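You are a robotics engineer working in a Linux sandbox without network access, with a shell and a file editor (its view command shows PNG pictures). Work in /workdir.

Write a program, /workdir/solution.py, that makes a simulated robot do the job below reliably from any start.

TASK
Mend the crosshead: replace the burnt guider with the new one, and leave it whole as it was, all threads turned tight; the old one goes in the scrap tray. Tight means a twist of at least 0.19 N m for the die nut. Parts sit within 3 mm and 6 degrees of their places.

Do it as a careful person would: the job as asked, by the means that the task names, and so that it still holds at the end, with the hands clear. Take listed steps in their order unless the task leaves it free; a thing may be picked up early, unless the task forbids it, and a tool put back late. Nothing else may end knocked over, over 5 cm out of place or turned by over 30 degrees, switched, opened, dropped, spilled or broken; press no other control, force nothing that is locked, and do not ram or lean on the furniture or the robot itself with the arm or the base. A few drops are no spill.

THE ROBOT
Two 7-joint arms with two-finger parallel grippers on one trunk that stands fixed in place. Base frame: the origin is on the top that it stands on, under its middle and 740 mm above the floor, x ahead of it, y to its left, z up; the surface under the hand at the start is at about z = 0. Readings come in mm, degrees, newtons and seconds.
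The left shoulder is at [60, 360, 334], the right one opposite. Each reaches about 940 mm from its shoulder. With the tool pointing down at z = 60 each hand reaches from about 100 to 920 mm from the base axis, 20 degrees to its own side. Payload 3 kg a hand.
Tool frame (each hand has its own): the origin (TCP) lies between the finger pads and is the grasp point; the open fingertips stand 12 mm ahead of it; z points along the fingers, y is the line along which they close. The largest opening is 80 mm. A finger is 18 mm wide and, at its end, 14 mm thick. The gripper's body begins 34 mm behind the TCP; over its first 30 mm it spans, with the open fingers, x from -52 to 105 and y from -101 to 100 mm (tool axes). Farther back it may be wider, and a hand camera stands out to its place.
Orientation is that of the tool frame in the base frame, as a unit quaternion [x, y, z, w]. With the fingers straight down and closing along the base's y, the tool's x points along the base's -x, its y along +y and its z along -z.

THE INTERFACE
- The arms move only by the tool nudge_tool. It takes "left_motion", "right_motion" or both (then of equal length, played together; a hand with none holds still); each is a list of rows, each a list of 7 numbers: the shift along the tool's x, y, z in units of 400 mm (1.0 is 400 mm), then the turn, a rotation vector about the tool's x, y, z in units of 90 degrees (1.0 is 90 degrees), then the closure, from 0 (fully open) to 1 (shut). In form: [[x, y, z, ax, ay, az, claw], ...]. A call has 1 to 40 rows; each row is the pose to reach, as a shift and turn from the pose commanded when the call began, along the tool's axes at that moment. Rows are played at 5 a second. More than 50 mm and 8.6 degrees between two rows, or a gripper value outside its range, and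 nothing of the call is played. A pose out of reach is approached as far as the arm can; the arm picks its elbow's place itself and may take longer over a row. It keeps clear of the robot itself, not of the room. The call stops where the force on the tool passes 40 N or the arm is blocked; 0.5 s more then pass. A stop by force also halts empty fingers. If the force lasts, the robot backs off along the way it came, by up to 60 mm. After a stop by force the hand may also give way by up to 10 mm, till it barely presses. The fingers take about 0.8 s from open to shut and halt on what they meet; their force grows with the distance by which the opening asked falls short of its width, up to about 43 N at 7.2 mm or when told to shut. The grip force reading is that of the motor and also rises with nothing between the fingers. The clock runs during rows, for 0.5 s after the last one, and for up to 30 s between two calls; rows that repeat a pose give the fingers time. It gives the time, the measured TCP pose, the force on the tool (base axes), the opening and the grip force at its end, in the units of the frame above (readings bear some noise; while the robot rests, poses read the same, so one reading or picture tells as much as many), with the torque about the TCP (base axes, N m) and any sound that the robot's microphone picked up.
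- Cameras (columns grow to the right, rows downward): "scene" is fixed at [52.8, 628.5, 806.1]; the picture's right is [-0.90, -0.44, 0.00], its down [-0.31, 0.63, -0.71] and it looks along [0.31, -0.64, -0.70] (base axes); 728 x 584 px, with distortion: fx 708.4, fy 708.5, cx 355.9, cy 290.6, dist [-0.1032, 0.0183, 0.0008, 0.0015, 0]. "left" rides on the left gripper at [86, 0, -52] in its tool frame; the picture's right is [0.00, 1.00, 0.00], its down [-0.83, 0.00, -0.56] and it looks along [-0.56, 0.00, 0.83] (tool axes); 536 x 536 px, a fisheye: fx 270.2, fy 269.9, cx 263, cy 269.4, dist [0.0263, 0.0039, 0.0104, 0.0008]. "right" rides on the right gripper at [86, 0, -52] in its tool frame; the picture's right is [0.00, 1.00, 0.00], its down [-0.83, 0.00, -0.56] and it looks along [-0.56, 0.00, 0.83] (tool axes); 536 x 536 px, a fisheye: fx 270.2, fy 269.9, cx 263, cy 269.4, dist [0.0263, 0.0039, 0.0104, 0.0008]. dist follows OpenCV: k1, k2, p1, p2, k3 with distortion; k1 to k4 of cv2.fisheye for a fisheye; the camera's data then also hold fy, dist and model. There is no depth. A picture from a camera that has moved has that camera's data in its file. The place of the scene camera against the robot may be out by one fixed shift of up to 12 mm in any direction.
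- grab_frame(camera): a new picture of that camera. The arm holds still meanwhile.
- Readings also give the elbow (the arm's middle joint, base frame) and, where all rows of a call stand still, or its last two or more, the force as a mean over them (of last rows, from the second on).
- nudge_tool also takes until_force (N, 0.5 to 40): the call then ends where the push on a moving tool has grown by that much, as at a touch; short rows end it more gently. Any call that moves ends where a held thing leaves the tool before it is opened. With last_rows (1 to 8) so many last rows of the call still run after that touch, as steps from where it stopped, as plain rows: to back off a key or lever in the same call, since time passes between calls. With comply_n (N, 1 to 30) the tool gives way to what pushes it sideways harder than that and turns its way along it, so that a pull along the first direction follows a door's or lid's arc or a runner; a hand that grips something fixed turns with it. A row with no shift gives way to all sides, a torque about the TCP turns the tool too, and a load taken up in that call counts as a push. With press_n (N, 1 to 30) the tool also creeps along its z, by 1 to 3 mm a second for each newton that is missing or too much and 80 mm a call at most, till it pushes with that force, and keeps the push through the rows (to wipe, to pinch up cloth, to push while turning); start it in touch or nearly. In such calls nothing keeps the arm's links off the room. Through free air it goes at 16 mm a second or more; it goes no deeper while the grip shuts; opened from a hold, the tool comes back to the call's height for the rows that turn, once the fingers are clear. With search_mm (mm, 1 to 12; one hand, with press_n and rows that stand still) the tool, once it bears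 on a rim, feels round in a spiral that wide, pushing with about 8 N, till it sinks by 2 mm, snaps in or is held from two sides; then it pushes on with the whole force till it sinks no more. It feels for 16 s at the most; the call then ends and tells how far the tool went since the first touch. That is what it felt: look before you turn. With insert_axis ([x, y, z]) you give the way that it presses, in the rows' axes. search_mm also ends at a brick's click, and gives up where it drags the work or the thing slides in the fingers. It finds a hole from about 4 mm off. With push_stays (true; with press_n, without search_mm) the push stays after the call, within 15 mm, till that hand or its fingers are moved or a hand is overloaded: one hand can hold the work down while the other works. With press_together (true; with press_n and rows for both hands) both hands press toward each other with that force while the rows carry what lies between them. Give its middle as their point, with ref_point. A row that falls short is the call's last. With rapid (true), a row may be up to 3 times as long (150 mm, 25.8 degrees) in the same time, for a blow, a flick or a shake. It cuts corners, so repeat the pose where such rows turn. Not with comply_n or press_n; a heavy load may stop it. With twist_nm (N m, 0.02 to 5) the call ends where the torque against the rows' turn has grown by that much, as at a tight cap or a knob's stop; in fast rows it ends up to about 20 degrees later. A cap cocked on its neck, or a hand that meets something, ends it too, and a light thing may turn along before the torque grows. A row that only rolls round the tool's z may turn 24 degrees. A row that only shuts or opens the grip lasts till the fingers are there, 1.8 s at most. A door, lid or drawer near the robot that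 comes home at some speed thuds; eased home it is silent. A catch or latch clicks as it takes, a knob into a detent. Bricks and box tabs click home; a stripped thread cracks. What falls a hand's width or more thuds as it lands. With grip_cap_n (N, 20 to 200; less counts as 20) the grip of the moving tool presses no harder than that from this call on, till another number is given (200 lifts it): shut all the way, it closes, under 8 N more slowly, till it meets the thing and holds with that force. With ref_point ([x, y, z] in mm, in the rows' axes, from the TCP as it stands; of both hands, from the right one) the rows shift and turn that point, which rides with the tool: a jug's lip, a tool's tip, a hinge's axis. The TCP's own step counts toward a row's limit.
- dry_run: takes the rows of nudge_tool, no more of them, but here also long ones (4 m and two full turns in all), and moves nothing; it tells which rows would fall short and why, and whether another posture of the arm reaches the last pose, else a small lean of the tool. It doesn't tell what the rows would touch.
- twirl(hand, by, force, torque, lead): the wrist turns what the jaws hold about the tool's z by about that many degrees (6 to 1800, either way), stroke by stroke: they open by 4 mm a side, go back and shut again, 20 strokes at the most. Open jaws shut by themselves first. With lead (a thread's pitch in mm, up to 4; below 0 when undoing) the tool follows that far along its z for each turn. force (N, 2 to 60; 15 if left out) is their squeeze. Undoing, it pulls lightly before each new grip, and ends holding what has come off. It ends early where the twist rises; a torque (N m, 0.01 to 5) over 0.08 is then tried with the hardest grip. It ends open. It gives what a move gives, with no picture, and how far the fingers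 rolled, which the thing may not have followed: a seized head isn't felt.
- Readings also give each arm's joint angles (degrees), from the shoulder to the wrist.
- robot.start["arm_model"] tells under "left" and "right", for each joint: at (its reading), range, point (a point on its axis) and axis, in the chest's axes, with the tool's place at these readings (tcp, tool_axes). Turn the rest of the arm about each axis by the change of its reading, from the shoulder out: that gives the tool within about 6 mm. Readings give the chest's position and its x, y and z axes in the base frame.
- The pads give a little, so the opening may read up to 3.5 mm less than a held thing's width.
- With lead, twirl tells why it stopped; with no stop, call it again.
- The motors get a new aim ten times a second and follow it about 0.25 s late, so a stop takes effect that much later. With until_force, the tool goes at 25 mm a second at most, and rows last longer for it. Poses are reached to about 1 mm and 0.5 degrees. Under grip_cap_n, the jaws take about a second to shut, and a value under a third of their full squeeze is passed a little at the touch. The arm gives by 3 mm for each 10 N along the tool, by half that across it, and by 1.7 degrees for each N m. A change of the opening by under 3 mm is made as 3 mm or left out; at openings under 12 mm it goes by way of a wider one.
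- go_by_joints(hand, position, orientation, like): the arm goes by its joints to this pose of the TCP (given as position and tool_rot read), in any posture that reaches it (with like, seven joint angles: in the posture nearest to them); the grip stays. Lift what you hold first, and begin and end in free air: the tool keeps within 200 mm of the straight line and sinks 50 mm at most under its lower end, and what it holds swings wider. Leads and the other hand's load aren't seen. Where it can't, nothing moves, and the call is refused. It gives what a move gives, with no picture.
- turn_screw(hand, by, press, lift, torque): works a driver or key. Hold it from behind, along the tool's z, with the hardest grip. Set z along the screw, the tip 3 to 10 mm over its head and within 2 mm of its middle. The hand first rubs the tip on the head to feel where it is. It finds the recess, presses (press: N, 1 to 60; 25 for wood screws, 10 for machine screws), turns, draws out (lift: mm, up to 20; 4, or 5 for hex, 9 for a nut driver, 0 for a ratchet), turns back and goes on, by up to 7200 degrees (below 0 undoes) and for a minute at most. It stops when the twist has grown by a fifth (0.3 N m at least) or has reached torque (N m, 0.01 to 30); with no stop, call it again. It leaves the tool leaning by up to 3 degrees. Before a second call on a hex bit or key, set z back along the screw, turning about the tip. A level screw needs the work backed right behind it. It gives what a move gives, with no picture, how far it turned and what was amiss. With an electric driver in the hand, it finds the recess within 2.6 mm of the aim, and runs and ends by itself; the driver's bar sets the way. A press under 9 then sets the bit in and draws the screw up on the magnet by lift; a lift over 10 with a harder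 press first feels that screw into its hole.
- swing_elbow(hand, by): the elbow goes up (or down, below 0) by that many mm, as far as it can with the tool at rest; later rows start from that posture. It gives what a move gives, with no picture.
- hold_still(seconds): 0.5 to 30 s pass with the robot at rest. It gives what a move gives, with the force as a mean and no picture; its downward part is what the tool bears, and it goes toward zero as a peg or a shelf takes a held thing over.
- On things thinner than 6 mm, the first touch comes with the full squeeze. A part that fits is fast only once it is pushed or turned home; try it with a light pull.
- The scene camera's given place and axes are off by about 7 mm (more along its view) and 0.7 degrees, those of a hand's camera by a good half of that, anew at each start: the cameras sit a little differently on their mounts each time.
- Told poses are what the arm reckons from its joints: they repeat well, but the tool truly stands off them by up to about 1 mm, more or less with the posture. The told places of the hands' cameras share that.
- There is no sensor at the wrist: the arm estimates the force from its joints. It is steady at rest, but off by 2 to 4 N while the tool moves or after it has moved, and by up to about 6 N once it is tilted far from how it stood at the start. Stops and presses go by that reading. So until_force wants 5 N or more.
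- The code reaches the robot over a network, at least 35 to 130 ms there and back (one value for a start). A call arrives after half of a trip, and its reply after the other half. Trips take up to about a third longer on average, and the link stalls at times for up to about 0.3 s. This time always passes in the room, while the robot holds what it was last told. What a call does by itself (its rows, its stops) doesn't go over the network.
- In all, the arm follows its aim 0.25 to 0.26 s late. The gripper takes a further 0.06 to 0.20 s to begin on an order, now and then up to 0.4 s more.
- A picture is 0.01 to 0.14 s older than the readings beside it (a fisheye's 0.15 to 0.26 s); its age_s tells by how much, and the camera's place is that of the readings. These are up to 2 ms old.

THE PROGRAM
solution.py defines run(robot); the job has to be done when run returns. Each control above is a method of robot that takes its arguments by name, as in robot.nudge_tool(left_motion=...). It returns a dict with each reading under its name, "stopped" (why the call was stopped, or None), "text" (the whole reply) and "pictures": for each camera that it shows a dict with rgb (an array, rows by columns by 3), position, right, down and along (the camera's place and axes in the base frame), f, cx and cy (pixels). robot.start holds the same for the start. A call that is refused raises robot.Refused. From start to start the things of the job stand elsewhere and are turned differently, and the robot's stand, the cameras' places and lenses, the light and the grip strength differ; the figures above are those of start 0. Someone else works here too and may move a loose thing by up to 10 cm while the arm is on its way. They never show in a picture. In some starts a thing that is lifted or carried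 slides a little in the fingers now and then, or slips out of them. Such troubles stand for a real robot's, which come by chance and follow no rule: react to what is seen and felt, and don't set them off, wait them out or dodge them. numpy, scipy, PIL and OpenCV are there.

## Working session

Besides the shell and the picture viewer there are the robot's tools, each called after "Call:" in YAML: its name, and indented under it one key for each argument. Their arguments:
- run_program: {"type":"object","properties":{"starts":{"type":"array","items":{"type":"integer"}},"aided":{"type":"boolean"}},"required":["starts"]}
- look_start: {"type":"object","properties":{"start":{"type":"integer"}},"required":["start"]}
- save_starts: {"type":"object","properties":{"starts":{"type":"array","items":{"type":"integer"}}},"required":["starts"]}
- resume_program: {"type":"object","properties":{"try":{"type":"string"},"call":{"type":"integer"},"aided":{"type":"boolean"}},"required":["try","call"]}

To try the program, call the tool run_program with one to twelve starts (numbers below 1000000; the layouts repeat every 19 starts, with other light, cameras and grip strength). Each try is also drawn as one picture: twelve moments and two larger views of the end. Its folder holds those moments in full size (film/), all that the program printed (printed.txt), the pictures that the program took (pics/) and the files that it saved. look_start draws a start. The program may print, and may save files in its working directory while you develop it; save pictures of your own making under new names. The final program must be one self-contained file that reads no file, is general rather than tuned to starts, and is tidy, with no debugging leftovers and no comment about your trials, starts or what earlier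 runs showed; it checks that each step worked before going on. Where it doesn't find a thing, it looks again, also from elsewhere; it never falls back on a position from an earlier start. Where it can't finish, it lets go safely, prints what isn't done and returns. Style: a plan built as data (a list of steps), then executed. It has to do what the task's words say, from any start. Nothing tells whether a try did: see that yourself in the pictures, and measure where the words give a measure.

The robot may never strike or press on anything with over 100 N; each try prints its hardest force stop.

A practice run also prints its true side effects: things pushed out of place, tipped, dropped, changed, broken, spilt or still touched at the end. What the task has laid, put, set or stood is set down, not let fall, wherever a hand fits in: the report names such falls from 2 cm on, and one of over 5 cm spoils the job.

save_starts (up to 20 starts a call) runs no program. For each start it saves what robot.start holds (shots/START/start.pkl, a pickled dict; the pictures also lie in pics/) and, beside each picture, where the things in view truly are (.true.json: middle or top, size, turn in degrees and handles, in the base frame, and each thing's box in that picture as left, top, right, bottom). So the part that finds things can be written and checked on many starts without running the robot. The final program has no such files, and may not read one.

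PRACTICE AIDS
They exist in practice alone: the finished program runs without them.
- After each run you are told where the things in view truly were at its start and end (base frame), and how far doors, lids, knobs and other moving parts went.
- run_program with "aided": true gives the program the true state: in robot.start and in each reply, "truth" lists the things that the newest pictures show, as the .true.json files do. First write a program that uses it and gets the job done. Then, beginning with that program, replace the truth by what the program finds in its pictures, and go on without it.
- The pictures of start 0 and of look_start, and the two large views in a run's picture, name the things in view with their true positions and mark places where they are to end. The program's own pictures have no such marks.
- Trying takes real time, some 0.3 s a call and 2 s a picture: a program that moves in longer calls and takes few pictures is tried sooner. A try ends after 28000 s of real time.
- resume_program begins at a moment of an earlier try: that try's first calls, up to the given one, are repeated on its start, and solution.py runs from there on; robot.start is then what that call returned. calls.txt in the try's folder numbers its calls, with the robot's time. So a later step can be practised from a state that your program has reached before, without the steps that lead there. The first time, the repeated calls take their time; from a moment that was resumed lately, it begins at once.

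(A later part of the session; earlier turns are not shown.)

```bash
cd /workdir; sed -n 308,376p src/e_job.py; cat src/a_shapes.py
```

```text
        for grips in (working_grips, makeshift_grips):
            for grasp in cheapest(entry for one in poses for entry in self.grasps(part, one, grips)):
                if not any(len(between(grasp.hand, other, 12, 9)) == 1 for other in shunned):
                    if self.hand.can_reach(grasp.hand.shifted(UP * 70), grasp.hand):
                        return grasp
                    shunned.append(grasp.hand)
        return None

    def make_room(self, part):
        """Move another loose part if that lets the hand get at this one; gives the grasp."""
        bench = self.bench
        for other in [other for other in bench.loose if other is not part]:
            pose = bench.loose.pop(other)
            helps = self.choose_grasp(part, bench.loose[part])
            bench.loose[other] = pose
            if helps and not self.in_tray(other) and self.choose_grasp(other, pose):
                self.take(other)
                self.park()
                return self.choose_grasp(part, bench.loose[part])
        return None

    def come_over_loose(self, part):
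        """Hover over a loose part and confirm its place from there; gives the grasp."""
        bench = self.bench
        if part not in bench.loose:
            self.search(part, bench.head.at)
        expected = bench.loose[part]
        grasp = self.choose_grasp(part, expected) or self.make_room(part)
        if not grasp:
            bench.missing[part] = bench.loose.pop(part).at
            raise Trouble(f'the {part.name} cannot be gripped where it seems to be')
        self.failed_grips.append(grasp.hand)
        self.hand.opening = grasp.opening
        over = self.hover(replace(grasp.hand, pitch=max(grasp.hand.pitch, -15)), bench.clear_level(expected.at))
        if not self.confirm(part, self.look_from(over)):
            raise Trouble(f'the {part.name} is not where it was')
        seen = bench.loose[part]
        return replace(grasp, hand=Pose(seen.to_base(expected.to_own(grasp.hand.at)),
                                        grasp.hand.yaw + seen.yaw - expected.yaw, grasp.hand.pitch))

    def come_over_fitted(self, part):
        """Hover over a part on the crosshead and measure its place from there; gives the grasp."""
        bench = self.bench
        grasp = self.choose_grasp(part, bench.seat(part))
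        if not grasp:
            raise GiveUp(f'there is no room to grip the {part.name}')
        self.failed_grips.append(grasp.hand)
        self.hand.opening = grasp.opening
        view = self.look_from(self.hover(grasp.hand, bench.stack_top() + 20))
        rise = self.height_on_head(part, view) or 0
        shift = self.sight_head(view).at - bench.head.at + UP * (rise if rise > 2 else 0)
        return replace(grasp, hand=grasp.hand.shifted(shift))

    def lower_onto(self, part, pose):
        """Go straight down to a pose with the fingers open round a part."""
        self.hand.align(at_height(pose, max(self.hand.pose.at[2], self.hover(pose).at[2])))
        if self.hand.move(pose, until_force=8):
            raise Trouble(f'the hand met something on its way down to the {part.name}')

    def grip_nut(self, yaw, **options):
        """Take hold of the nut on the crosshead from straight above."""
        pose = Pose(self.bench.seat(NUT).to_base(UP * (NUT.tips_at + 12)), yaw)
        self.hand.opening = NUT.width + 20
        view = self.look_from(pose.shifted(UP * 60))
        self.lower_onto(NUT, pose.shifted(self.sight_head(view).at - self.bench.head.at))
        self.hand.shut_on(NUT.width, **options)

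    def regrip_nut(self, by):
        self.hand.open_to(NUT.width + 10)
"""Mend the crosshead: take it apart, swap the burnt guider for the new one, and build it up again.

The hand camera is calibrated on the crosshead itself. Every part is a turned shape whose outline is
fitted to the pictures: on the bench, in the fingers and on its seat. A height map of the bench keeps
the hand clear of everything. Lengths are in mm, angles in degrees, forces in N.
"""
from dataclasses import dataclass, replace

import cv2
import numpy as np
from scipy.spatial.transform import Rotation

UP = np.array([0.0, 0.0, 1.0])


class Trouble(Exception):
    """A step went wrong in a way that another attempt may put right."""


class Dropped(Trouble):
    """The held part has left the fingers."""


class Unreachable(Trouble):
    """The arm cannot get where it should go."""


class GiveUp(Exception):
    """The job cannot be finished."""


def turn(axis, degrees):
    """Rotation matrix about one of the axes 'x', 'y', 'z'."""
    c, s = np.cos(np.radians(degrees)), np.sin(np.radians(degrees))
    return np.array({'x': [[1, 0, 0], [0, c, -s], [0, s, c]],
                     'y': [[c, 0, s], [0, 1, 0], [-s, 0, c]],
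                     'z': [[c, -s, 0], [s, c, 0], [0, 0, 1]]}[axis])


def grid(*axes):
    """All combinations of the given coordinates, one point a row."""
    return np.stack(np.meshgrid(*axes, indexing='ij'), -1).reshape(-1, len(axes)).astype(float)


def circle(radius, z, count, centre=(0.0, 0.0)):
    """Points on a level circle, and the tangents there."""
    angle = np.linspace(0, 2 * np.pi, count, endpoint=False)
    c, s = np.cos(angle), np.sin(angle)
    return np.c_[centre[0] + radius * c, centre[1] + radius * s, np.full(count, z)], np.c_[-s, c, 0 * c]


def line(start, end, spacing):
    """Points along a straight edge, and the tangents there."""
    start, span = np.array(start, float), np.subtract(end, start)
    count = max(1, int(np.linalg.norm(span) / spacing))
    share = (np.arange(count) + 0.5) / count
    return start + share[:, None] * span, np.tile(span / np.linalg.norm(span), (count, 1))


@dataclass(frozen=True, eq=False)
class Pose:
    """Where a thing or the tool is: its origin, its heading (yaw) and its lean about its own y (pitch)."""
    at: np.ndarray
    yaw: float = 0.0
    pitch: float = 0.0

    @property
    def axes(self):
        return turn('z', self.yaw) @ turn('y', self.pitch)

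    @property
    def axis(self):
        return self.axes[:, 2]

    @property
    def lies(self):
        return bool(abs(self.axis[2]) < 0.7)

    def shifted(self, by):
        return replace(self, at=self.at + by)

    def moved(self, x, y, z=0.0):
        """Shifted along its own axes."""
        return replace(self, at=self.to_base([x, y, z]))

    def to_base(self, points):
        return np.asarray(points) @ self.axes.T + self.at

    def to_own(self, points):
        return (np.asarray(points) - self.at) @ self.axes

    def carrying(self, held):
        """The pose of a turned part that has the pose `held` in this frame; held with a yaw, its axis is along y."""
        return Pose(self.to_base(held.at), self.yaw + held.yaw, held.pitch + (0 if held.yaw else self.pitch))


# ---------------------------------------------------------------------------------------------- shapes

class Turned:
    """A turned shape, given by its section: corners (radius, height, mark).

    The mark is 1 where a rim shows, and 2 for a shoulder that shows only against the background.
    """
    CELL = 0.25

    def __init__(self, section):
        section = np.array(section, float)
        self.corners = section[:, :2]
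        self.rims, self.shoulders = self.corners[section[:, 2] == 1], np.flatnonzero(section[:, 2] == 2)
        self.radius, self.height = self.corners.max(0)
        self.flat_top = bool(self.corners[self.corners[:, 1] > self.height - 1, 0].max() > 7)
        solid = np.zeros((int(self.height / self.CELL) + 8, int(self.radius / self.CELL) + 8), np.uint8)
        cv2.fillPoly(solid, [np.round(self.corners / self.CELL + [0, 4]).astype(np.int32)], 1)
        self.solid = cv2.erode(solid, np.ones((5, 5), np.uint8)) > 0
        self.hull = np.vstack([circle(r, z, 16)[0] for r, z in self.corners if r > 0])

    def contains(self, points):
        row = np.clip(points[..., 2] / self.CELL + 4.5, 0, self.solid.shape[0] - 1).astype(int)
        column = np.minimum(np.hypot(points[..., 0], points[..., 1]) / self.CELL + 0.5, self.solid.shape[1] - 1)
        return self.solid[row, column.astype(int)]

    def hides(self, points, eye):
        """Which of the points (in the shape's frame) the shape covers for this eye."""
        sight = eye - points
        sight /= np.linalg.norm(sight, axis=1)[:, None]
        along = ((UP * self.height / 2 - points) * sight).sum(1)
        span = np.hypot(self.radius, self.height / 2)
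        steps = np.maximum(along[:, None] + np.arange(-span, span, 1.5), 0)
        return self.contains(points[:, None] + steps[..., None] * sight[:, None]).any(1)

    def outline(self, eye):
        """Rims and side contours, covered or not."""
        pieces = [circle(r, z, int(np.clip(2.5 * r, 10, 56))) for r, z in self.rims]
        for index in self.shoulders:
            points, tangents = circle(*self.corners[index], 24)
            sight = np.c_[np.cross(eye - points, tangents)[:, 2], eye[2] - points[:, 2]]
            below, above = (sight @ [up, -out] > 0 for out, up in np.diff(self.corners[index - 1:index + 2], axis=0))
            pieces.append((points[below != above], tangents[below != above]))
        distance, bearing = np.hypot(eye[0], eye[1]) + 1e-6, np.arctan2(eye[1], eye[0])
        for (r0, z0), (r1, z1) in zip(self.corners, self.corners[1:]):
            grazing = (r0 + (r1 - r0) / (z1 - z0) * (eye[2] - z0)) / distance if z1 - z0 > 3 else 1
            if abs(grazing) < 1:
                for side in (bearing - np.arccos(grazing), bearing + np.arccos(grazing)):
                    out = np.array([np.cos(side), np.sin(side), 0])
                    pieces.append(line(r0 * out + z0 * UP, r1 * out + z1 * UP, 2.0))
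        return pieces

    def edges(self, eye):
        """Points and tangents of the edges that show to this eye (in the shape's frame)."""
        points, tangents = (np.vstack(column) for column in zip(*self.outline(eye)))
        shown = ~self.hides(points, eye)
        return points[shown], tangents[shown]


class Slab:
    """A box seen from above: the lower edges of the sides that face the eye, and the upper edges of the others."""

    def __init__(self, length, width, top, upper_only=False):
        self.half, self.top, self.upper_only = np.array([length, width]) / 2, top, upper_only

    def outline(self, eye):
        pieces = []
        for across, side in ((0, -1), (0, 1), (1, -1), (1, 1)):
            ends = np.zeros((2, 3))
            ends[:, across] = side * self.half[across]
            ends[:, 1 - across] = np.array([-1, 1]) * (self.half[1 - across] - 8)
            ends[:, 2] = 0 if side * eye[across] > self.half[across] and not self.upper_only else self.top
            pieces.append(line(*ends, 5.0))
        return pieces

    def edges(self, eye):
        return tuple(np.vstack(column) for column in zip(*self.outline(eye)))


class Mounted(Turned):
    """The crosshead's turned body together with the bolted plate that it stands on."""

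    def outline(self, eye):
        return super().outline(eye) + PLATE.outline(eye) + [circle(7.3, 13.6, 16, bolt) for bolt in BOLTS]


@dataclass(frozen=True)
class Part:
    """A part of the crosshead."""
    name: str
    shape: Turned
    seat: float         # how high over the bench its foot is when it has been fitted
    tips_at: float      # how far above its foot the fingertips end
    brass: bool = False
    reversible: bool = False

    @property
    def width(self):
        return 2 * self.shape.radius

    def middle(self, pose):
        return pose.to_base(UP * self.shape.height / 2)

    def posed(self, middle, yaw, pitch):
        return Pose(middle, yaw, pitch).moved(0, 0, -self.shape.height / 2)

    def both_ways(self, pose):
        """The pose and, if the part lies, the same with its ends swapped."""
        return [pose, self.posed(self.middle(pose), pose.yaw + 180, 180 - pose.pitch)] if pose.lies else [pose]


GUIDER = Turned([(0, 0, 0), (5.8, 0, 1), (5.8, 10, 0), (8.2, 10, 1), (9, 11.5, 0), (9, 30, 2), (2.4, 50, 1),
                 (0, 50, 0)])
BODY_SIDE = [(0, 12, 0), (42, 12, 0), (42, 70, 0), (40, 72, 0), (21, 72, 0)]

NUT = Part('die nut', Turned([(21.5, 0, 1), (26, 0, 1), (26, 71, 1), (25, 72, 0), (12, 72, 1), (12, 65, 0),
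                              (21.5, 65, 0)]), seat=87, tips_at=38)
RING = Part('pressure ring', Turned([(8.5, 0, 0), (19, 0, 1), (19, 10.7, 1), (8.5, 11, 1)]),
            seat=133, tips_at=1, reversible=True)
DIE = Part('crosshead die', Turned([(7, 0, 1), (13, 0, 1), (13, 20, 1), (7.6, 20, 0), (7.6, 34, 1), (1.2, 34, 1),
                                    (1.2, 20, 0)]), seat=113, tips_at=10.5)
CARRIER = Part('die carrier', Turned([(10, 0, 1), (13.7, 0, 1), (13.7, 5, 0), (19, 5, 1), (19, 35.5, 1), (13.3, 36, 1),
                                      (13.3, 28, 0), (10, 28, 1)]), seat=85, tips_at=18.5)
BURNT = Part('burnt guider', GUIDER, seat=74, tips_at=20)
NEW = Part('new guider', GUIDER, seat=74, tips_at=20, brass=True)

NUT_TIGHT, NUT_GROOVE, STUB_TOP = 79.0, 65.7, 90.0
WHOLE_HEAD = Mounted(BODY_SIDE + [(21, 79, 0), (26, 79, 0), (26, 150, 1), (25, 151, 0), (12, 151, 1), (12, 144, 0),
                                  (7.6, 144, 0), (7.6, 147, 1), (1.2, 147, 1), (0, 147, 0)])
BARE_HEAD = Mounted(BODY_SIDE + [(21, 90, 1), (14.2, 90, 1), (14.2, 84, 0), (6.1, 84, 1), (6.1, 74, 0), (0, 74, 0)])

PLATE = Slab(119.4, 149.6, 11.5)
BOLTS = grid((-45, 45), (-60, 60))
TRAY, TRAY_FLOOR = Slab(120, 100, 35), 4
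HOLDER = Slab(84, 44, 20, upper_only=True)
LEAFLET_DEPTH, LEAFLET_WIDTH, LEAFLET_HEIGHT, LEAFLET_LEAN = 150, 420, 265, 34
ROBOT_FEET = [((30, 360), 115, 30), ((30, -360), 115, 30), ((50, 360), 85, 330), ((50, -360), 85, 330),
              ((-10, 0), 55, 330)]
WORK_MIDDLE, WORK_EXTENT = (350, 0), (330, 440)
SAFE_LEVEL = 80         # nothing loose on the bench is as tall as this
```

```bash
cd /workdir; cat src/c_bench.py; cat dev/build.py; cat dev/debug.py; ls dev; ls
```

```text
# ----------------------------------------------------------------------------------------------- bench

@dataclass
class Solid:
    """Room that is taken: a box with rounded upright edges. A plain one is told from the parts by its colour."""
    pose: Pose
    half: tuple
    top: float
    rounding: float = 0.0
    plain: bool = False

    @classmethod
    def of(cls, part, pose):
        return cls(pose, (0, 0), part.shape.height, part.shape.radius)

    def distance(self, points):
        own = self.pose.to_own(points)
        aside = np.linalg.norm(np.maximum(abs(own[..., :2]) - self.half, 0), axis=-1) - self.rounding
        return np.maximum(aside, np.maximum(own[..., 2] - self.top, -own[..., 2]))

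    def covers(self, eye, points, margin):
        """Which points lie behind it for this eye."""
        x, y = np.add(self.half, self.rounding)
        heights = self.pose.to_base(grid((-x, x), (-y, y), (0, self.top)))[:, 2]
        covered = np.zeros(len(points), bool)
        low, high = max(heights.min(), 0), min(heights.max(), eye[2])
        for level in np.linspace(low, high, int(np.clip((high - low) / 6, 3, 20))):
            share = np.minimum((level - points[:, 2:]) / np.maximum(eye[2] - points[:, 2:], 1), 1)
            covered |= (share[:, 0] >= 0) & (self.distance(points + share * (eye - points)) <= margin)
        return covered


class Bench:
    """What stands where."""

    def __init__(self):
        self.head = self.tray = self.holder = self.leaflet = None
        self.fitted = [BURNT, CARRIER, DIE, RING, NUT]
        self.loose = {}         # part: its pose
        self.missing = {}       # part: the point near which it was last
        self.nut_tight = True

    def seat(self, part):
        return self.head.shifted(UP * (NUT_TIGHT if part is NUT and self.nut_tight else part.seat))

    def upright(self):
        """The leaflet, if there is one, with the room behind it."""
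        if not self.leaflet:
            return []
        leaning = replace(self.leaflet, pitch=LEAFLET_LEAN).moved(LEAFLET_DEPTH / 2, 0)
        return [Solid(leaning, (LEAFLET_DEPTH / 2, LEAFLET_WIDTH / 2 + 35), LEAFLET_HEIGHT / leaning.axis[2])]

    def furniture(self):
        """All but the crosshead and the parts."""
        solids = [Solid(Pose(np.array([*at, 0.0])), (0, 0), top, radius) for at, radius, top in ROBOT_FEET]
        if self.tray:
            x, y = TRAY.half
            solids.append(Solid(self.tray, (x, y), TRAY_FLOOR, plain=True))
            for side in (-1, 1):
                solids.append(Solid(self.tray.moved(side * (x - 2), 0), (2, y), TRAY.top, plain=True))
                solids.append(Solid(self.tray.moved(0, side * (y - 2)), (x, 2), TRAY.top, plain=True))
        if self.holder:
            solids.append(Solid(self.holder, HOLDER.half, HOLDER.top))
        return solids + self.upright()

    def fixture(self):
        """The crosshead's flange, terminal box, body, stub, plate and bolts."""
        head = self.head
        return [Solid(head.moved(44, 0, 15), (44, 28), 60), Solid(head.moved(0, 54, 25), (20, 14), 37),
                Solid(head, (0, 0), 72, 42), Solid(head, (0, 0), STUB_TOP, 21),
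                Solid(head, PLATE.half, PLATE.top, plain=True),
                *(Solid(head.moved(*bolt), (0, 0), 18, 8) for bolt in BOLTS)]

    def parts(self, without=()):
        places = {part: self.seat(part) for part in self.fitted} | self.loose
        return [Solid.of(part, pose) for part, pose in places.items() if part not in without]

    def solids(self, without=()):
        return self.furniture() + self.fixture() + self.parts(without)

    def stack_top(self):
        return max([STUB_TOP] + [self.seat(part).at[2] + part.shape.height for part in self.fitted])

    def over_head(self, at):
        return np.linalg.norm((at - self.head.at)[:2]) < 35

    def clear_level(self, at):
        """A height from which the hand can come down on a loose part here."""
        return self.stack_top() + 45 if self.over_head(at) else SAFE_LEVEL + 1

    def ground(self, at):
        """The height at which a thing rests here."""
        for pose, slab, top in ((self.tray, TRAY, TRAY_FLOOR), (self.holder, HOLDER, HOLDER.top),
                                (self.head, PLATE, PLATE.top)):
            if pose and (abs(pose.to_own(at)[:2]) < slab.half).all():
                return top
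        return 0.0


def behind(solids, margin=0.5):
    """The test, for fit_shape, whether points lie behind any of these solids."""
    return lambda view, points: np.any([solid.covers(view.eye, points, margin) for solid in solids] or False, axis=0)


def clearance(solids, points):
    """The least distance of the points from the solids and from the bench."""
    return min([points[..., 2].min(), *(solid.distance(points).min() for solid in solids)])


def settle(views, shape, guess, hidden=None, middle=0.0, turns=True, spread=5):
    """Fit a resting thing: it may shift on its ground and turn about the point `middle` of its own z."""
    def place(values):
        turned = replace(guess, yaw=guess.yaw + values[2])
        return turned.shifted([*values[:2], 0] + middle * (guess.axis - turned.axis))

    return fit_shape(views, shape, place, (spread, spread, 10 if turns else 0.01), hidden, (8, 6, 4, 3, 2, 1.5))


def best_first(rated):
    return sorted(rated, key=lambda entry: -entry[1])


class Finder:
    """Looks for one loose part in pictures. Its results are a pose and how sure that is, from 0 to 1."""
    SECTORS = 8

    def __init__(self, part, bench, views):
        self.part, self.bench, self.views = part, bench, views
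        self.solids = bench.solids(without=[part])
        self.hidden = behind(self.solids)

    def foreign(self, view):
        """The pixels whose colour the part cannot have."""
        colours = view.colours
        return ~colours['brass'] if self.part.brass else colours['mat'] | colours['blue'] | colours['red']

    def seeds(self, view):
        """Every third pixel of the patches that the known things do not account for."""
        square = np.ones((5, 5), np.uint8)
        patches = cv2.dilate(cv2.erode((~self.foreign(view)).astype(np.uint8), square), square, iterations=2)
        seeds = 3 * np.argwhere(patches[::3, ::3])[:, ::-1]
        points = view.on_level(seeds, 0)
        keep = (abs(points[:, :2] - WORK_MIDDLE) < WORK_EXTENT).all(1) & ~view.blind(points)
        for solid in self.solids:
            if not solid.plain:
                keep[keep] = ~solid.covers(view.eye, points[keep], 2)
        return seeds[keep]

    def guesses(self, view):
        """Resting poses of the part, each with the share of its outline that meets an edge of the picture."""
        shape, edge_maps, all_seeds = self.part.shape, view.edge_maps(self.SECTORS), self.seeds(view)
        inverted = [(0, 180)] if shape.flat_top and not self.part.reversible else []
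        attitudes = [(0, 0), *inverted, *((yaw, 90) for yaw in range(0, 360, 12))]
        cells = all_seeds // 45 @ [1, 100]
        for cell in np.unique(cells):
            seeds = all_seeds[cells == cell]
            for yaw, pitch in attitudes if len(seeds) > 3 else ():
                height = shape.radius if pitch == 90 else shape.height / 2
                height += self.bench.ground(view.on_level(seeds.mean(0), height))
                middles = view.on_level(seeds, height)
                pose = self.part.posed(middles.mean(0), yaw, pitch)
                points, tangents = (column[::3] for column in shape.edges(pose.to_own(view.eye)))
                points, shifts = pose.to_base(points), middles - middles.mean(0)
                across, down = (view.project(points + tangents @ pose.axes.T) - view.project(points)).T
                sectors = np.round(np.arctan2(-across, down) / np.pi * self.SECTORS).astype(int) % self.SECTORS
                scores = view.read(edge_maps, points + shifts[:, None])[:, np.arange(len(points)), sectors].mean(1)
                yield pose.shifted(shifts[scores.argmax()]), scores.max()

    def mistaken(self, view, pose, inside):
        """Whether the picture shows a lookalike: the new guider for the burnt one, or the nut the other way round."""
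        def shade(radius, z):
            points = pose.to_base(circle(radius, z, 48)[0])
            upper = points[:, 2] > points[:, 2].mean() + radius / 2
            return view.read(view.image, points[upper] if pose.lies else points).mean()

        def groove(z):
            beside = z + (NUT.shape.height / 2 - z) / 10
            return min(shade(NUT.shape.radius, z + by) for by in (-1, 0, 1)) / shade(NUT.shape.radius, beside)

        if self.part is NUT and pose.lies:
            return groove(NUT.shape.height - NUT_GROOVE) < 0.95 * groove(NUT_GROOVE)
        if self.part is NUT and pose.axis[2] > 0:
            return shade(17, NUT.shape.height) < 0.5 * shade(23, NUT.shape.height)
        return self.part is BURNT and view.colours['brass'][inside].mean() > 0.6

    def fill(self, view, pose):
        """The share of the part's silhouette that has a colour which the part may have."""
        corners = cv2.convexHull(view.project(pose.to_base(self.part.shape.hull)).astype(np.float32))
        inside = cv2.fillConvexPoly(np.zeros(view.size[::-1], np.uint8), np.round(corners).astype(np.int32), 1) > 0
        if not inside.any() or self.mistaken(view, pose, inside):
            return 0.0
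        return 1 - self.foreign(view)[inside].mean()

    def rate(self, view, pose):
        """How clearly one picture shows the part in this pose."""
        shape = self.part.shape
        outline = pose.to_base(shape.edges(pose.to_own(view.eye))[0])
        shown = 1 - np.mean(view.blind(outline) | self.hidden(view, outline))
        fit = fit_shape([view], shape, lambda values: pose.shifted([*values, 0]), (0.7, 0.7), self.hidden, (2, 1.5))
        return fit.match * min(shown / 0.6, 1) * min(self.fill(view, pose) / 0.6, 1)

    def rated(self, pose):
        return pose, np.mean(sorted(self.rate(view, pose) for view in self.views)[-3:])

    def refine(self, guess):
        shape = self.part.shape
        return self.rated(settle(self.views, shape, guess, self.hidden, shape.height / 2, guess.pitch % 180).pose)

    def propped(self, guess):
        """Like refine, for a part that leans on something, at any height and slant."""
        def place(values):
            return part.posed(part.middle(guess) + values[:3], guess.yaw + values[3], guess.pitch + values[4])

        part = self.part
        pose = fit_shape(self.views, part.shape, place, (5, 5, 6, 10 if guess.lies else 40, 12), self.hidden,
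                         (12, 10, 8, 6, 4, 3, 2, 1.5)).pose
        hull = pose.to_base(part.shape.hull)
        on_bench = hull[:, 2].min() > -4 and min(solid.distance(hull).min() for solid in self.solids) < 12
        sunk = self.bench.over_head(pose.at) and part.middle(pose)[2] < part.middle(self.bench.seat(part))[2] - 2
        return self.rated(pose) if on_bench and not sunk else (pose, 0.0)

    def slanted(self, pose):
        """First guesses for a part that is propped up about here."""
        middle = self.part.middle(pose)
        if pose.lies:
            return [self.part.posed(middle + UP * 3 + along * pose.axis, pose.yaw, 90 + slant)
                    for along, slant in grid((-4, 4), (-18, 18))]
        return [self.part.posed(middle + UP * 4, yaw, pose.pitch + 15) for yaw in range(0, 360, 90)]

    def near(self, guess):
        """The part about where it is expected, unless it clearly lies the other way round."""
        found, *swapped = map(self.refine, self.part.both_ways(guess))
        return next((other for other in swapped if other[1] > found[1] + 0.06), found)

    def anywhere(self):
        """The part at rest on the bench, unless it clearly leans on something there or on the crosshead."""
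        part = self.part
        rough = [pose for pose, _ in best_first(entry for view in self.views for entry in self.guesses(view))]
        lying = [way for pose in rough if pose.lies for way in part.both_ways(pose)]
        resting = best_first(map(self.refine, [pose for pose in rough if not pose.lies][:6] + lying[:20]))
        if resting and resting[0][1] > 0.72:
            return resting[0]
        places = []
        for pose, _ in resting:
            if not any(pose.lies == other.lies and np.linalg.norm(pose.at - other.at) < 8 for other in places):
                places += part.both_ways(pose)
        guesses = [guess for pose in places[:4] for guess in self.slanted(pose)]
        guesses += [Pose(self.bench.seat(part).at + UP * rise, yaw, slant)
                    for rise, slant in ((3, 15), (11, 15), (11, 35)) for yaw in range(0, 360, 60)]
        propped = [(pose, score - 0.06) for pose, score in map(self.propped, guesses)]
        return best_first(resting + propped)[0]


def find_slab(views, slab, colour, hidden, former, **where):
    """The pose of the tray or the holder and how sure that is, from 0 to 1."""
    def bounds_colour(view, pose):
        outline, margin = slab.edges(pose.to_own(view.eye))[0], np.append(5 / slab.half, 0)
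        within, beyond = (view.read(view.colours[colour], pose.to_base(outline + side * outline * margin))
                          for side in (-1, 1))
        return np.mean(within & ~beyond)

    rough, likeness = find_patch(views, colour, 0.7 * slab.top, 2 * slab.half, **where)
    guesses = [rough, replace(rough, yaw=rough.yaw + 90)]
    if former and np.linalg.norm(former.at - rough.at) < 30:
        guesses.append(former)
    fit = max((settle(views, slab, guess, hidden, spread=10) for guess in guesses),
              key=lambda fit: fit.match * sum(bounds_colour(view, fit.pose) for view in views))
    return fit.pose, np.sqrt(likeness * fit.match)


def fit_head(views, guess, mount):
    """Fit the whole crosshead together with a correction of the camera's mount, from several first guesses."""
    def place(values):
        return Pose(guess.at + [*values[:2], 0], guess.yaw + values[2])

    spread = (8, 8, 3, 3, 3, 3, 0.5, 0.5, 0.5)
    fits = [fit_shape(views, WHOLE_HEAD, place, spread, reaches=(12, 10, 8, 6, 4, 3, 2, 1.5), mount=mount,
                      start=[x, y] + [0] * 7) for x, y in ((0, 0), (5, 5), (-5, 5), (5, -5), (-5, -5))]
    best = max(fits, key=lambda fit: fit.match)
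    return best, mount + best.values[-6:]


def fit_load(view, part, held, firm):
    """Fit a part in the fingers: at the height where it was gripped if firm, else slid or swung in any way."""
    pivot, (radii, heights) = held.to_own(np.zeros(3)), part.shape.corners.T
    widest = heights[radii > part.shape.radius - 0.5]

    def place(values):
        swung = Pose(np.zeros(3), 0, held.pitch + values[3])
        return swung.shifted(values[:3] - swung.to_base(pivot))

    def between_pads(fit):
        axis = place(fit.values).to_base(np.outer(np.linspace(widest.min(), widest.max(), 20), UP))
        return (abs(axis + UP) < [10, 10, 12]).all(1).any()

    starts = [np.zeros(4)] if firm else grid([0], [0], (7, 0, -7, -14, -21, -28), (0, -18, 18))
    spread = (2, 0.4, 0.15, 0.15 + abs(held.pitch) / 30) if firm else (4, 0.4, 12, 10)
    best = max((fit_shape([view], part.shape, lambda values: view.hand.carrying(place(values)), spread,
                          reaches=(10, 7, 5, 3, 2, 1.5), start=start) for start in starts),
               key=lambda fit: fit.match * between_pads(fit))
    return replace(best, pose=place(best.values))
# usage: build.py [final | until=N | resume=run_dir:step]
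import sys, glob
src = ''.join(open(f).read() for f in sorted(glob.glob('/workdir/src/*.py')))
args = dict((a.split('=') + [1])[:2] for a in sys.argv[1:])
if 'final' not in args:
    res = None
    DROP = dict(zip(('die nut', 'pressure ring', 'crosshead die', 'die carrier', 'burnt guider', 'new guider'), map(float, args['drop'].split(',')))) if 'drop' in args else None
    if 'resume' in args:
        d, k = args['resume'].split(':'); res = (int(k), open(f'/workdir/runs/{d}/state{k}.pkl', 'rb').read())
        print([l for l in open(f'/workdir/runs/{d}/log.txt') if l.startswith(f'==== step {k} ')])
    src += open('/workdir/dev/debug.py').read() + f"RESUME = {res!r}\nUNTIL = {int(args.get('until', 0))}\nDROP = {DROP!r}\nSEED = {int(args.get('seed', 0))}\nMAXDROPS = {int(args.get('max', 2))}\n"
compile(src, 'solution.py', 'exec')
open('/workdir/solution.py', 'w').write(src)


# ======== development wrapper (not part of the final program)
import pickle as _pk, time as _tm, sys as _sys, traceback as _tb, copy as _cp
np.set_printoptions(suppress=True, precision=1, linewidth=220)
_LOG = open('log.txt', 'w'); _S = {'n': 0, 'truth': {}, 'job': None, 'calls': 0}
def log(*a): print(*a, file=_LOG, flush=True)
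def _tr(rep):
    for t in rep.get('truth', []) or []:
        o = _S['truth'].get(t['name']); _S['truth'][t['name']] = t
        if 'centre' in t and (not o or np.abs(np.subtract(o['centre'], t['centre'])).max() > 1 or abs(o['tilt'] - t['tilt']) > 1):
            _S.setdefault('ch', []).append(f"{t['name']} {[int(v) for v in t['centre']]} y{t['yaw']:.0f} t{t['tilt']}")
    if _S.get('ch'): log('      T', '; '.join(_S['ch'])); _S['ch'] = []
class _Spy:
    def __init__(s, r): s.r, s.start, s.Refused = r, r.start, r.Refused; _tr(r.start)
    def __getattr__(s, name):
        def call(**kw):
            j = _S['job']
            if DROP and name == 'nudge_tool' and 'right_motion' in kw:
                rng = _S.setdefault('rng', np.random.default_rng(int(s.r.start['pictures']['right']['rgb'].sum()) + SEED))
                if not j.hand.part: _S['due'] = None
                elif _S.get('due') is None: _S['due'] = int(rng.integers(1, 34)) if rng.random() < DROP.get(j.hand.part.name, 0) and _S.setdefault('nd', 0) < MAXDROPS else 10 ** 6
                if j.hand.part and _S['due'] < len(kw['right_motion']) and 'press_n' not in kw:
                    rows = [list(r) for r in kw['right_motion']]; k = _S['due']; _S['nd'] += 1; _S['due'] = 10 ** 6
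                    rows = (rows + rows[-1:] * 3)[:min(k + 3, 40)]
                    for r in rows[k:]: r[6] = max(0, 1 - (j.hand.gripped + 5) / 80)
                    s.r.nudge_tool(right_motion=rows); _S['calls'] += 1
                    kw = dict(right_motion=[[0] * 6 + [1]] * 4); log('!! FORCED DROP', j.hand.part.name, 'row', k, 'in', _S['stack'])
                elif j.hand.part: _S['due'] = max(0, _S['due'] - len(kw['right_motion']))
            rep = getattr(s.r, name)(**kw); _S['calls'] += 1
            if name == 'grab_frame': _S['n'] += 1; log(f"  #{_S['calls']} picture {_S['n']}")
            elif name == 'dry_run':
                if 'fall short' in rep['text']: _S['dry'] = _S.get('dry', 0) + 1
            else:
                if _S.get('dry'): log('   dry runs short:', _S.pop('dry'))
                h = 'left' if 'left_motion' in kw or kw.get('hand') == 'left' else 'right'
                M = Rotation.from_quat(rep[h + '_tool_rot']).as_matrix() @ FLIP
                opt = 'UNWIND' if name == 'go_by_joints' else {k: v for k, v in kw.items() if 'motion' not in k and k != 'insert_axis'}
                extra = [x for x in rep['text'].split('\n') if not x.startswith(('t:', 'left_', 'right_', 'chest', 'stop')) and 'joints allow' not in x and 'head pan' not in x]
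                log(f"  #{_S['calls']} {h[0]} t{rep['t']} n{len(kw.get(h + '_motion', []))} {opt or ''} p{rep[h + '_position']} y{np.degrees(np.arctan2(-M[0,1], M[1,1])):.0f} p{np.degrees(np.arctan2(-M[2,0], M[2,2])):.1f} F{rep[h + '_contact_force']} Mz{rep[h + '_moment'][2]} w{rep[h + '_grip_width']} f{rep[h + '_finger_force']} q{[int(a) for a in rep[h + '_joint angles']]}", (rep['stopped'] or '')[:130], extra or '')
            _tr(rep)
            return rep
        return call
def _fmt(v):
    if isinstance(v, Pose): return f'P({v.at} y{v.yaw:.0f} p{v.pitch:.1f})'
    if isinstance(v, Part): return v.name
    if isinstance(v, Finder): return v.part.name
    if isinstance(v, Fit): return f'Fit({v.values} m{v.match:.2f})'
    if isinstance(v, Grasp): return f'G({_fmt(v.hand)} o{v.opening:.0f} held {_fmt(v.held)})'
    if isinstance(v, tuple): return ' '.join(map(_fmt, v))
    if isinstance(v, (float, np.floating)): return f'{v:.2f}'
    return str(v) if isinstance(v, (np.ndarray, str, int, bool, np.bool_, Exception)) or v is None else ''
def _wrap(owner, name, pre=False):
    f = owner[name] if isinstance(owner, dict) else getattr(owner, name)
    def g(*a, **k):
        if pre and name != 'travel': log('>>', name, _fmt(a))
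        _S.setdefault('stack', []).append(name)
        try: r = f(*a, **k)
        finally: _S['stack'].pop()
        if not pre: log('   ', name, _fmt(a), '->', _fmt(r))
        return r
    owner.__setitem__(name, g) if isinstance(owner, dict) else setattr(owner, name, g)
_fs = fit_shape
def fit_shape(views, shape, *a, **k):
    r = _fs(views, shape, *a, **k)
    top = (_S.get('stack') or [''])[-1]
    if top in ('sight_head', 'height_on_head') or (top == 'fit_load' and a[1][2] < 1):
        if top != 'fit_load': log('       fit', top, _fmt(r))
        v = views[0]; key = (_S['n'])
        if _S.get('key') != key: _S['key'] = key; _S['im'] = cv2.resize(v.data['rgb'][:, :, ::-1], None, fx=2, fy=2, interpolation=cv2.INTER_CUBIC); _S['best'] = None
        if top != 'height_on_head' or _S['best'] is None:
            P = r.pose.to_base(shape.edges(r.pose.to_own(v.eye))[0]); P = P[~v.blind(P)]
            for u in v.project(P): cv2.circle(_S['im'], tuple(np.round(((u + .5) * 2 - .5) * 4).astype(int)), 3, (0, 255, 255) if top == 'sight_head' else (255, 0, 255), -1, cv2.LINE_AA, 2)
            if top == 'height_on_head': _S['best'] = 1
            cv2.imwrite(f'fit{key:02d}.jpg', _S['im'])
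    return r
for _n in ('find_slab', 'fit_head', 'fit_load'): _wrap(globals(), _n)
_wrap(Finder, 'anywhere'); _wrap(Finder, 'near')
for _n in ('sight_head', 'height_on_head', 'choose_grasp', 'placing', 'is_bare', 'twist_home'):
    if hasattr(Job, _n): _wrap(Job, _n)
for _n in ('recover', 'search', 'take', 'retrieve', 'park', 'insert', 'travel', 'unload', 'make_room'):
    if hasattr(Job, _n): _wrap(Job, _n, True)
_look = Hand.look
def _look2(self):
    v = _look(self); j = _S['job']
    _pk.dump(dict(pic=v.data, hand=(v.hand.at, v.hand.yaw, v.hand.pitch), opening=v.opening, mount=self.mount, state=_state(j), truth=_S['truth']), open(f"view{_S['n']:02d}.pkl", 'wb'))
    return v
Hand.look = _look2
def _P(p): return p and (p.at, p.yaw, p.pitch)
def _state(j):
    b = j.bench
    return dict(head=_P(b.head), tray=_P(b.tray), holder=_P(b.holder), leaflet=_P(b.leaflet), fitted=[p.name for p in b.fitted], loose={p.name: _P(q) for p, q in b.loose.items()},
                tight=b.nut_tight, part=j.hand.part and j.hand.part.name, held=_P(j.hand.held), mount=j.hand.mount, opening=j.hand.opening, gripped=j.hand.gripped)
def _restore(j, s):
    U = lambda p: p and Pose(*p); N = {p.name: p for p in (NUT, RING, DIE, CARRIER, BURNT, NEW)}; b = j.bench
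    b.head, b.tray, b.holder, b.leaflet = (U(s[k]) for k in ('head', 'tray', 'holder', 'leaflet'))
    b.fitted = [N[n] for n in s['fitted']]; b.loose = {N[n]: U(p) for n, p in s['loose'].items()}; b.nut_tight = s['tight']
    j.hand.gripped = s.get('gripped', 0)
    j.hand.part, j.hand.held, j.hand.mount, j.hand.opening = N.get(s['part']), U(s['held']), s['mount'], s['opening']
_co = carry_out
def carry_out(job, step, arguments):
    _S['job'] = job
    if RESUME and not _S.get('resumed'): _S['resumed'] = 1; _restore(job, _pk.loads(RESUME[1]))
    k = [i for i, e in enumerate(_FULL) if e[1] is step and list(e[2:]) == list(arguments)][0]
    log(f"==== step {k} {_FULL[k][0]} (after call {_S['calls']}, t {job.hand.reading['t']})")
    _pk.dump(_state(job), open(f'state{k}.pkl', 'wb'))
    return _co(job, step, arguments)
_FULL = list(PLAN)
_print = print
def print(*a, **k):
    if not str(a[0]).startswith('Trying') or 'file' in k: _print(*(x[:110] if isinstance(x, str) and 'file' not in k else x for x in a), **k)
    if 'file' not in k: _print('!!', *a, file=_LOG, flush=True)
_run = run
def run(robot):
    if RESUME: PLAN[:] = PLAN[RESUME[0]:]
    if UNTIL: PLAN[:] = [e for e in PLAN if _FULL.index(e) < UNTIL]
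    try: _run(_Spy(robot))
    except Exception as e: log(_tb.format_exc()); print('CRASH', repr(e)[:150], [(f.name, f.lineno) for f in _tb.extract_tb(e.__traceback__)][-2:])
    print('cpu', round(_tm.process_time()), 'calls', _S['calls'], 'pics', _S['n'])
build.py
built.py
cal5.npy
cam.py
cand.pkl
debug.py
e1.py
e10.py
e11.py
e12.py
e13.py
e14.py
e15.py
e16.py
e17.py
e18.py
e2.py
e3.py
e4.py
e5.py
e6.py
e7.py
e8.py
e9.py
final_a.py
fk.py
g2.py
g3.py
g4.py
geo.py
l.sh
lg.sh
mont.py
mounts.pkl
off.py
push_tray.py
slips.py
src_v1
src_v2
src_v3
src_v4
src_v5
sub.py
sum.py
t1.py
t10.py
t11.py
t12.py
t13.py
t14.py
t15.py
t16.py
t17.py
t18.py
t19.py
t2.py
t20.py
t21.py
t22.py
t23.py
t24.py
t25.py
t26.py
t27.py
t28.py
t29.py
t3.py
t30.py
t31.py
t4.py
t5.py
t6.py
t7.py
t8.py
t9.py
vw.py
xlib.py
data
dev
pics
runs
shots
solution.py
src
start0
```

```bash
cd /workdir; sed -n 298,316p src/e_job.py; cat dev/t20.py; cat dev/l.sh; cat dev/sum.py; ls runs | tail -12; cp -r src dev/src_v6
```

```text
            for spare, cost in ((7, 40), (14, 15), (28, 0)):
                opening = min(span + spare, WIDE_OPEN)
                effort = self.effort(hand, opening, solids)
                if effort == np.inf:
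                    break
                yield cost + toll + effort, Grasp(hand, opening, held)

    def choose_grasp(self, part, pose):
        """The easiest grasp within reach, if there is one, but none like those that have just failed."""
        poses, shunned = part.both_ways(pose) if part.reversible else [pose], list(self.failed_grips)
        for grips in (working_grips, makeshift_grips):
            for grasp in cheapest(entry for one in poses for entry in self.grasps(part, one, grips)):
                if not any(len(between(grasp.hand, other, 12, 9)) == 1 for other in shunned):
                    if self.hand.can_reach(grasp.hand.shifted(UP * 70), grasp.hand):
                        return grasp
                    shunned.append(grasp.hand)
        return None

    def make_room(self, part):
# Monte Carlo: how often has a fallen part no grasp?
from t19 import *
import sys
rng = np.random.default_rng(1)
runs = sorted(os.path.basename(d) for d in glob.glob('/workdir/runs/021_*'))
def sample(j, b, part, zone):
    for _ in range(200):
        if zone == 'head': a, r = rng.uniform(0, 2 * np.pi), rng.uniform(50, 150); at = b.head.at + [r * np.cos(a), r * np.sin(a), 0]
        elif zone == 'tray': at = b.tray.to_base([rng.uniform(-55, 55), rng.uniform(-45, 45), 0])
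        elif zone == 'leaflet': at = b.leaflet.to_base([-rng.uniform(5, 40), rng.uniform(-200, 200), 0])
        if zone == 'leaflet' and np.linalg.norm(at[:2] - j.hand.shoulder) > 800: continue
        g = b.ground(at); pose = part.posed(at + UP * (g + part.shape.radius + 0.3), rng.uniform(0, 360), 90)
        P = pose.to_base(part.shape.hull)
        if min(s.distance(P).min() for s in b.solids(without=[part])) > 0.1: return pose
def has(j, part, pose):
    for k, grips in enumerate((working_grips, makeshift_grips)):
        if any(True for _ in j.grasps(part, pose, grips)): return k
    return 2
for part in (NEW, DIE, CARRIER, RING, NUT):
    for zone in ('head', 'tray', 'leaflet'):
        res = [0, 0, 0]
        for run in runs[::2]:
            j, b, T = job_at(run, 8); b.loose = {}; b.fitted = [NEW]
            if not b.tray: continue
            for _ in range(int(sys.argv[1])):
                pose = sample(j, b, part, zone)
                if pose: res[has(j, part, pose)] += 1
        print(part.name, zone, 'working/makeshift/none', res, flush=True)
#!/bin/bash
# usage: l.sh RUN [from-pattern] [lines] : the log without the noise
f=/workdir/runs/$1/log.txt
awk -v p="${2:-}" 'p=="" || $0~p {s=1} s' $f | grep -v "^       fit\|placing.*None\|find_slab\|picture [0-9]" | if [ -n "$V" ]; then cat; else grep -v "^  #"; fi | cut -c1-${W:-190} | head -${3:-70}
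# usage: sum.py prefix  : short account of each run
import sys, glob, re
for d in sorted(sum((glob.glob(f'/workdir/runs/{a}*') for a in sys.argv[1:]), [])):
    L = open(d + '/log.txt').read().split('\n')
    print(d.split('/')[-1], f"L{int(d.split('start')[-1]) % 19}", 'searches', sum('search_mm' in l for l in L), '|', ' | '.join(l[3:110].replace('Trying again: ', '') for l in L if l.startswith('!!')))
047_start381
047_start433
047_start471
047_start472
048_start472
048_start578
048_start589
048_start591
048_start594
048_start596
048_start599
048_start601
```

```bash
cd /workdir; d=$(ls -d runs/048*601*); echo $d; grep -n -E '^(====|!!|>>|    (choose_grasp|placing|anywhere|near))|      T ' $d/log.txt | cut -c1-220 | awk '/step 11/{f=1} f' | head -150
```

```text
runs/048_start601
473:==== step 11 put on the die nut (after call 279, t 564.6)
474:>> take  die nut
475:    choose_grasp  die nut P([414.8 215.2   0. ] y150 p0.0) -> G(P([414.8 215.2  50. ] y150 p0.0) o80 held P([  0.   0. -50.] y0 p0.0))
478:    near die nut P([414.8 215.2   0. ] y150 p0.0) -> P([414.6 215.9   0. ] y150 p0.0) 0.53
483:      T die nut [447, 268, 26] y-31 t90
484:!! Trying again: the die nut has slipped from the fingers.
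485:>> recover  the die nut has slipped from the fingers
486:>> unload 
490:>> retrieve  die nut
491:>> search  die nut [414.9 215.1 131.2]
504:    anywhere die nut -> P([430.4 237.5  26. ] y419 p90.0) 0.75
505:>> take  die nut
506:    choose_grasp  die nut P([430.4 237.5  26. ] y419 p90.0) -> G(P([449.  268.4  26. ] y-31 p0.0) o80 held P([ -0. -36.  -0.] y90 p90.0))
509:    near die nut P([430.4 237.5  26. ] y419 p90.0) -> P([430.7 237.4  26. ] y419 p90.0) 0.70
513:      T die nut [446, 265, 26] y-30 t91
514:!! Trying again: the fingers have not closed on the part.
515:>> recover  the fingers have not closed on the part
518:      T die nut [438, 257, 26] y-29 t90
519:>> take  die nut
520:    choose_grasp  die nut P([430.7 237.4  26. ] y419 p90.0) -> G(P([449.  268.4  26. ] y-31 p15.0) o80 held P([ -0. -36.  -0.] y90 p90.0))
523:    near die nut P([430.7 237.4  26. ] y419 p90.0) -> P([429.3 239.7  26. ] y416 p90.0) 0.35
524:!! Trying again: the die nut is not where it was.
525:>> recover  the die nut is not where it was
528:>> retrieve  die nut
529:>> search  die nut [430.7 237.4  26. ]
542:    anywhere die nut -> P([421.9 226.2  26. ] y420 p90.0) 0.79
543:>> take  die nut
544:    choose_grasp  die nut P([421.9 226.2  26. ] y420 p90.0) -> G(P([439.7 257.4  33. ] y60 p0.0) o80 held P([-36.  -0.  -7.] y0 p90.0))
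547:    near die nut P([421.9 226.2  26. ] y420 p90.0) -> P([422.1 226.9  26. ] y420 p90.0) 0.64
552:      T die nut [438, 256, 108] y-29 t90
553:>> insert  die nut
554:    placing  P([255.6 200.5 123. ] y0 p0.0) -> None
555:>> park 
556:    placing  P([ 475. -160.   36.] y0 p0.0) -> None
557:    placing  P([400. 290.  36.] y0 p0.0) -> None
558:    placing  P([ 460. -205.   36.] y0 p0.0) -> None
559:    placing  P([ 385. -235.   36.] y0 p0.0) -> None
560:    placing  P([130. -10.  36.] y0 p0.0) -> None
561:    placing  P([ 520. -175.   36.] y0 p0.0) -> None
562:    placing  P([ 430. -250.   36.] y0 p0.0) -> None
563:    placing  P([ 565. -175.   36.] y0 p0.0) -> None
564:    placing  P([ 505. -220.   36.] y0 p0.0) -> None
565:    placing  P([ 235. -115.   36.] y0 p0.0) -> None
566:    placing  P([370. 335.  36.] y0 p0.0) -> None
567:    placing  P([ 550. -220.   36.] y0 p0.0) -> None
568:    placing  P([ 475. -265.   36.] y0 p0.0) -> None
569:    placing  P([ 400. -295.   36.] y0 p0.0) -> None
570:    placing  P([ 310. -175.   36.] y0 p0.0) -> None
571:    placing  P([ 475. -160.   26.] y0 p90.0) -> P([ 475. -160.   33.] y75 p0.0)
573:      T die nut [474, -163, 100] y-15 t91
578:      T die nut [474, -163, 43] y-15 t91
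580:      T die nut [474, -163, 26] y-14 t90
583:!! Trying again: the die nut cannot be brought to its seat as it is held.
584:>> recover  the die nut cannot be brought to its seat as it is held
587:>> take  die nut
588:    choose_grasp  die nut P([ 465.8 -194.6   26. ] y75 p90.0) -> G(P([ 474.9 -159.8   26. ] y75 p0.0) o80 held P([-36.   0.  -0.] y0 p90.0))
591:    near die nut P([ 465.8 -194.6   26. ] y75 p90.0) -> P([ 466.3 -196.1   26. ] y76 p90.0) 0.62
596:      T die nut [475, -163, 107] y-15 t90
597:>> insert  die nut
598:    placing  P([255.6 200.5 123. ] y0 p0.0) -> None
599:>> park 
600:    placing  P([400. 290.  36.] y0 p0.0) -> None
601:    placing  P([ 385. -235.   36.] y0 p0.0) -> None
602:    placing  P([130. -10.  36.] y0 p0.0) -> None
603:    placing  P([ 430. -235.   36.] y0 p0.0) -> None
604:    placing  P([ 565. -175.   36.] y0 p0.0) -> None
605:    placing  P([ 235. -115.   36.] y0 p0.0) -> None
606:    placing  P([370. 335.  36.] y0 p0.0) -> None
607:    placing  P([ 475. -250.   36.] y0 p0.0) -> None
608:    placing  P([ 400. -280.   36.] y0 p0.0) -> None
609:    placing  P([ 550. -220.   36.] y0 p0.0) -> None
610:    placing  P([ 445. -295.   36.] y0 p0.0) -> None
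611:    placing  P([ 310. -175.   36.] y0 p0.0) -> None
612:    placing  P([ 520. -265.   36.] y0 p0.0) -> None
613:    placing  P([ 595. -220.   36.] y0 p0.0) -> None
614:    placing  P([ 355. -190.   36.] y0 p0.0) -> None
615:    placing  P([400. 290.  26.] y0 p90.0) -> P([400. 290.  26.] y90 p0.0)
617:      T die nut [400, 288, 106] y0 t90
622:      T die nut [400, 289, 51] y0 t90
624:      T die nut [400, 288, 29] y0 t90
626:      T die nut [400, 288, 26] y0 t90
629:!! Trying again: the die nut cannot be brought to its seat as it is held.
630:>> recover  the die nut cannot be brought to its seat as it is held
633:>> take  die nut
634:    choose_grasp  die nut P([400.2 253.5  26. ] y90 p90.0) -> G(P([400.2 289.5  26. ] y90 p0.0) o80 held P([-36.   0.  -0.] y0 p90.0))
638:    near die nut P([400.2 253.5  26. ] y90 p90.0) -> P([401.1 253.2  26. ] y90 p90.0) 0.59
643:      T die nut [401, 287, 107] y0 t90
644:>> insert  die nut
645:    placing  P([255.6 200.5 123. ] y0 p0.0) -> None
646:>> park 
647:    placing  P([ 385. -235.   36.] y0 p0.0) -> None
648:    placing  P([130. -10.  36.] y0 p0.0) -> None
649:    placing  P([ 430. -235.   36.] y0 p0.0) -> None
650:    placing  P([ 565. -175.   36.] y0 p0.0) -> None
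651:    placing  P([ 235. -115.   36.] y0 p0.0) -> None
652:    placing  P([ 475. -250.   36.] y0 p0.0) -> None
653:    placing  P([ 400. -280.   36.] y0 p0.0) -> None
654:    placing  P([ 550. -220.   36.] y0 p0.0) -> None
655:    placing  P([ 445. -295.   36.] y0 p0.0) -> None
656:    placing  P([ 310. -175.   36.] y0 p0.0) -> None
657:    placing  P([ 520. -265.   36.] y0 p0.0) -> None
658:    placing  P([ 595. -220.   36.] y0 p0.0) -> None
659:    placing  P([ 355. -190.   36.] y0 p0.0) -> None
660:    placing  P([ 565. -265.   36.] y0 p0.0) -> None
661:    placing  P([ 490. -310.   36.] y0 p0.0) -> None
662:    placing  P([ 385. -235.   26.] y0 p90.0) -> P([ 385. -235.   26.] y75 p0.0)
664:      T die nut [384, -236, 108] y-15 t90
669:      T die nut [385, -236, 50] y-15 t90
671:      T die nut [385, -237, 30] y-15 t90
673:      T die nut [384, -236, 26] y-15 t90
676:!! Trying again: the die nut cannot be brought to its seat as it is held.
677:>> recover  the die nut cannot be brought to its seat as it is held
680:>> take  die nut
681:    choose_grasp  die nut P([ 375.4 -269.6   26. ] y75 p90.0) -> G(P([ 389.  -218.5   26. ] y75 p45.0) o80 held P([-37.4  -0.  -37.4] y0 p45.0))
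684:    near die nut P([ 375.4 -269.6   26. ] y75 p90.0) -> P([ 375.2 -268.7   26. ] y75 p90.0) 0.62
689:      T die nut [384, -236, 107] y-15 t90
690:>> insert  die nut
691:    placing  P([255.6 200.5 123. ] y0 p0.0) -> P([255.6 200.5 139.8] y120 p-45.0)
693:      T die nut [401, -185, 36] y13 t180
694:!! Trying again: the die nut has slipped from the fingers.
695:>> recover  the die nut has slipped from the fingers
696:>> unload 
700:>> retrieve  die nut
701:>> search  die nut [ 389.1 -217.   235. ]
714:    anywhere die nut -> P([ 400.8 -184.4   72. ] y0 p180.0) 0.65
715:>> take  die nut
716:    choose_grasp  die nut P([ 400.8 -184.4   72. ] y0 p180.0) -> G(P([ 400.8 -184.4   50. ] y75 p-25.0) o80 held P([ 9.3  0.  19.9] y0 p-155.0))
719:    near die nut P([ 400.8 -184.4   72. ] y0 p180.0) -> P([ 400.5 -185.4   72. ] y0 p180.0) 0.51
724:      T die nut [400, -186, 117] y13 t180
725:>> insert  die nut
726:    placing  P([255.6 200.5 123. ] y0 p0.0) -> None
727:>> park 
728:    placing  P([130. -10.  36.] y0 p-0.0) -> None
729:    placing  P([ 565. -175.   36.] y0 p-0.0) -> None
730:    placing  P([ 295. -160.   36.] y0 p-0.0) -> None
731:    placing  P([ 475. -250.   36.] y0 p-0.0) -> None
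732:    placing  P([ 550. -220.   36.] y0 p-0.0) -> None
733:    placing  P([ 250. -130.   36.] y0 p-0.0) -> None
734:    placing  P([ 520. -265.   36.] y0 p-0.0) -> None
735:    placing  P([ 460. -295.   36.] y0 p-0.0) -> None
736:    placing  P([ 595. -220.   36.] y0 p-0.0) -> None
737:    placing  P([ 340. -160.   36.] y0 p-0.0) -> None
738:    placing  P([220.  80.  36.] y0 p-0.0) -> None
739:    placing  P([ 565. -265.   36.] y0 p-0.0) -> None
740:    placing  P([ 400. -325.   36.] y0 p-0.0) -> None
741:    placing  P([ 505. -310.   36.] y0 p-0.0) -> None
742:    placing  P([ 550. -310.   36.] y0 p-0.0) -> None
743:    placing  P([130. -10.  26.] y0 p-90.0) -> None
744:    placing  P([ 565. -175.   26.] y0 p-90.0) -> None
745:    placing  P([ 295. -160.   26.] y0 p-90.0) -> None
```

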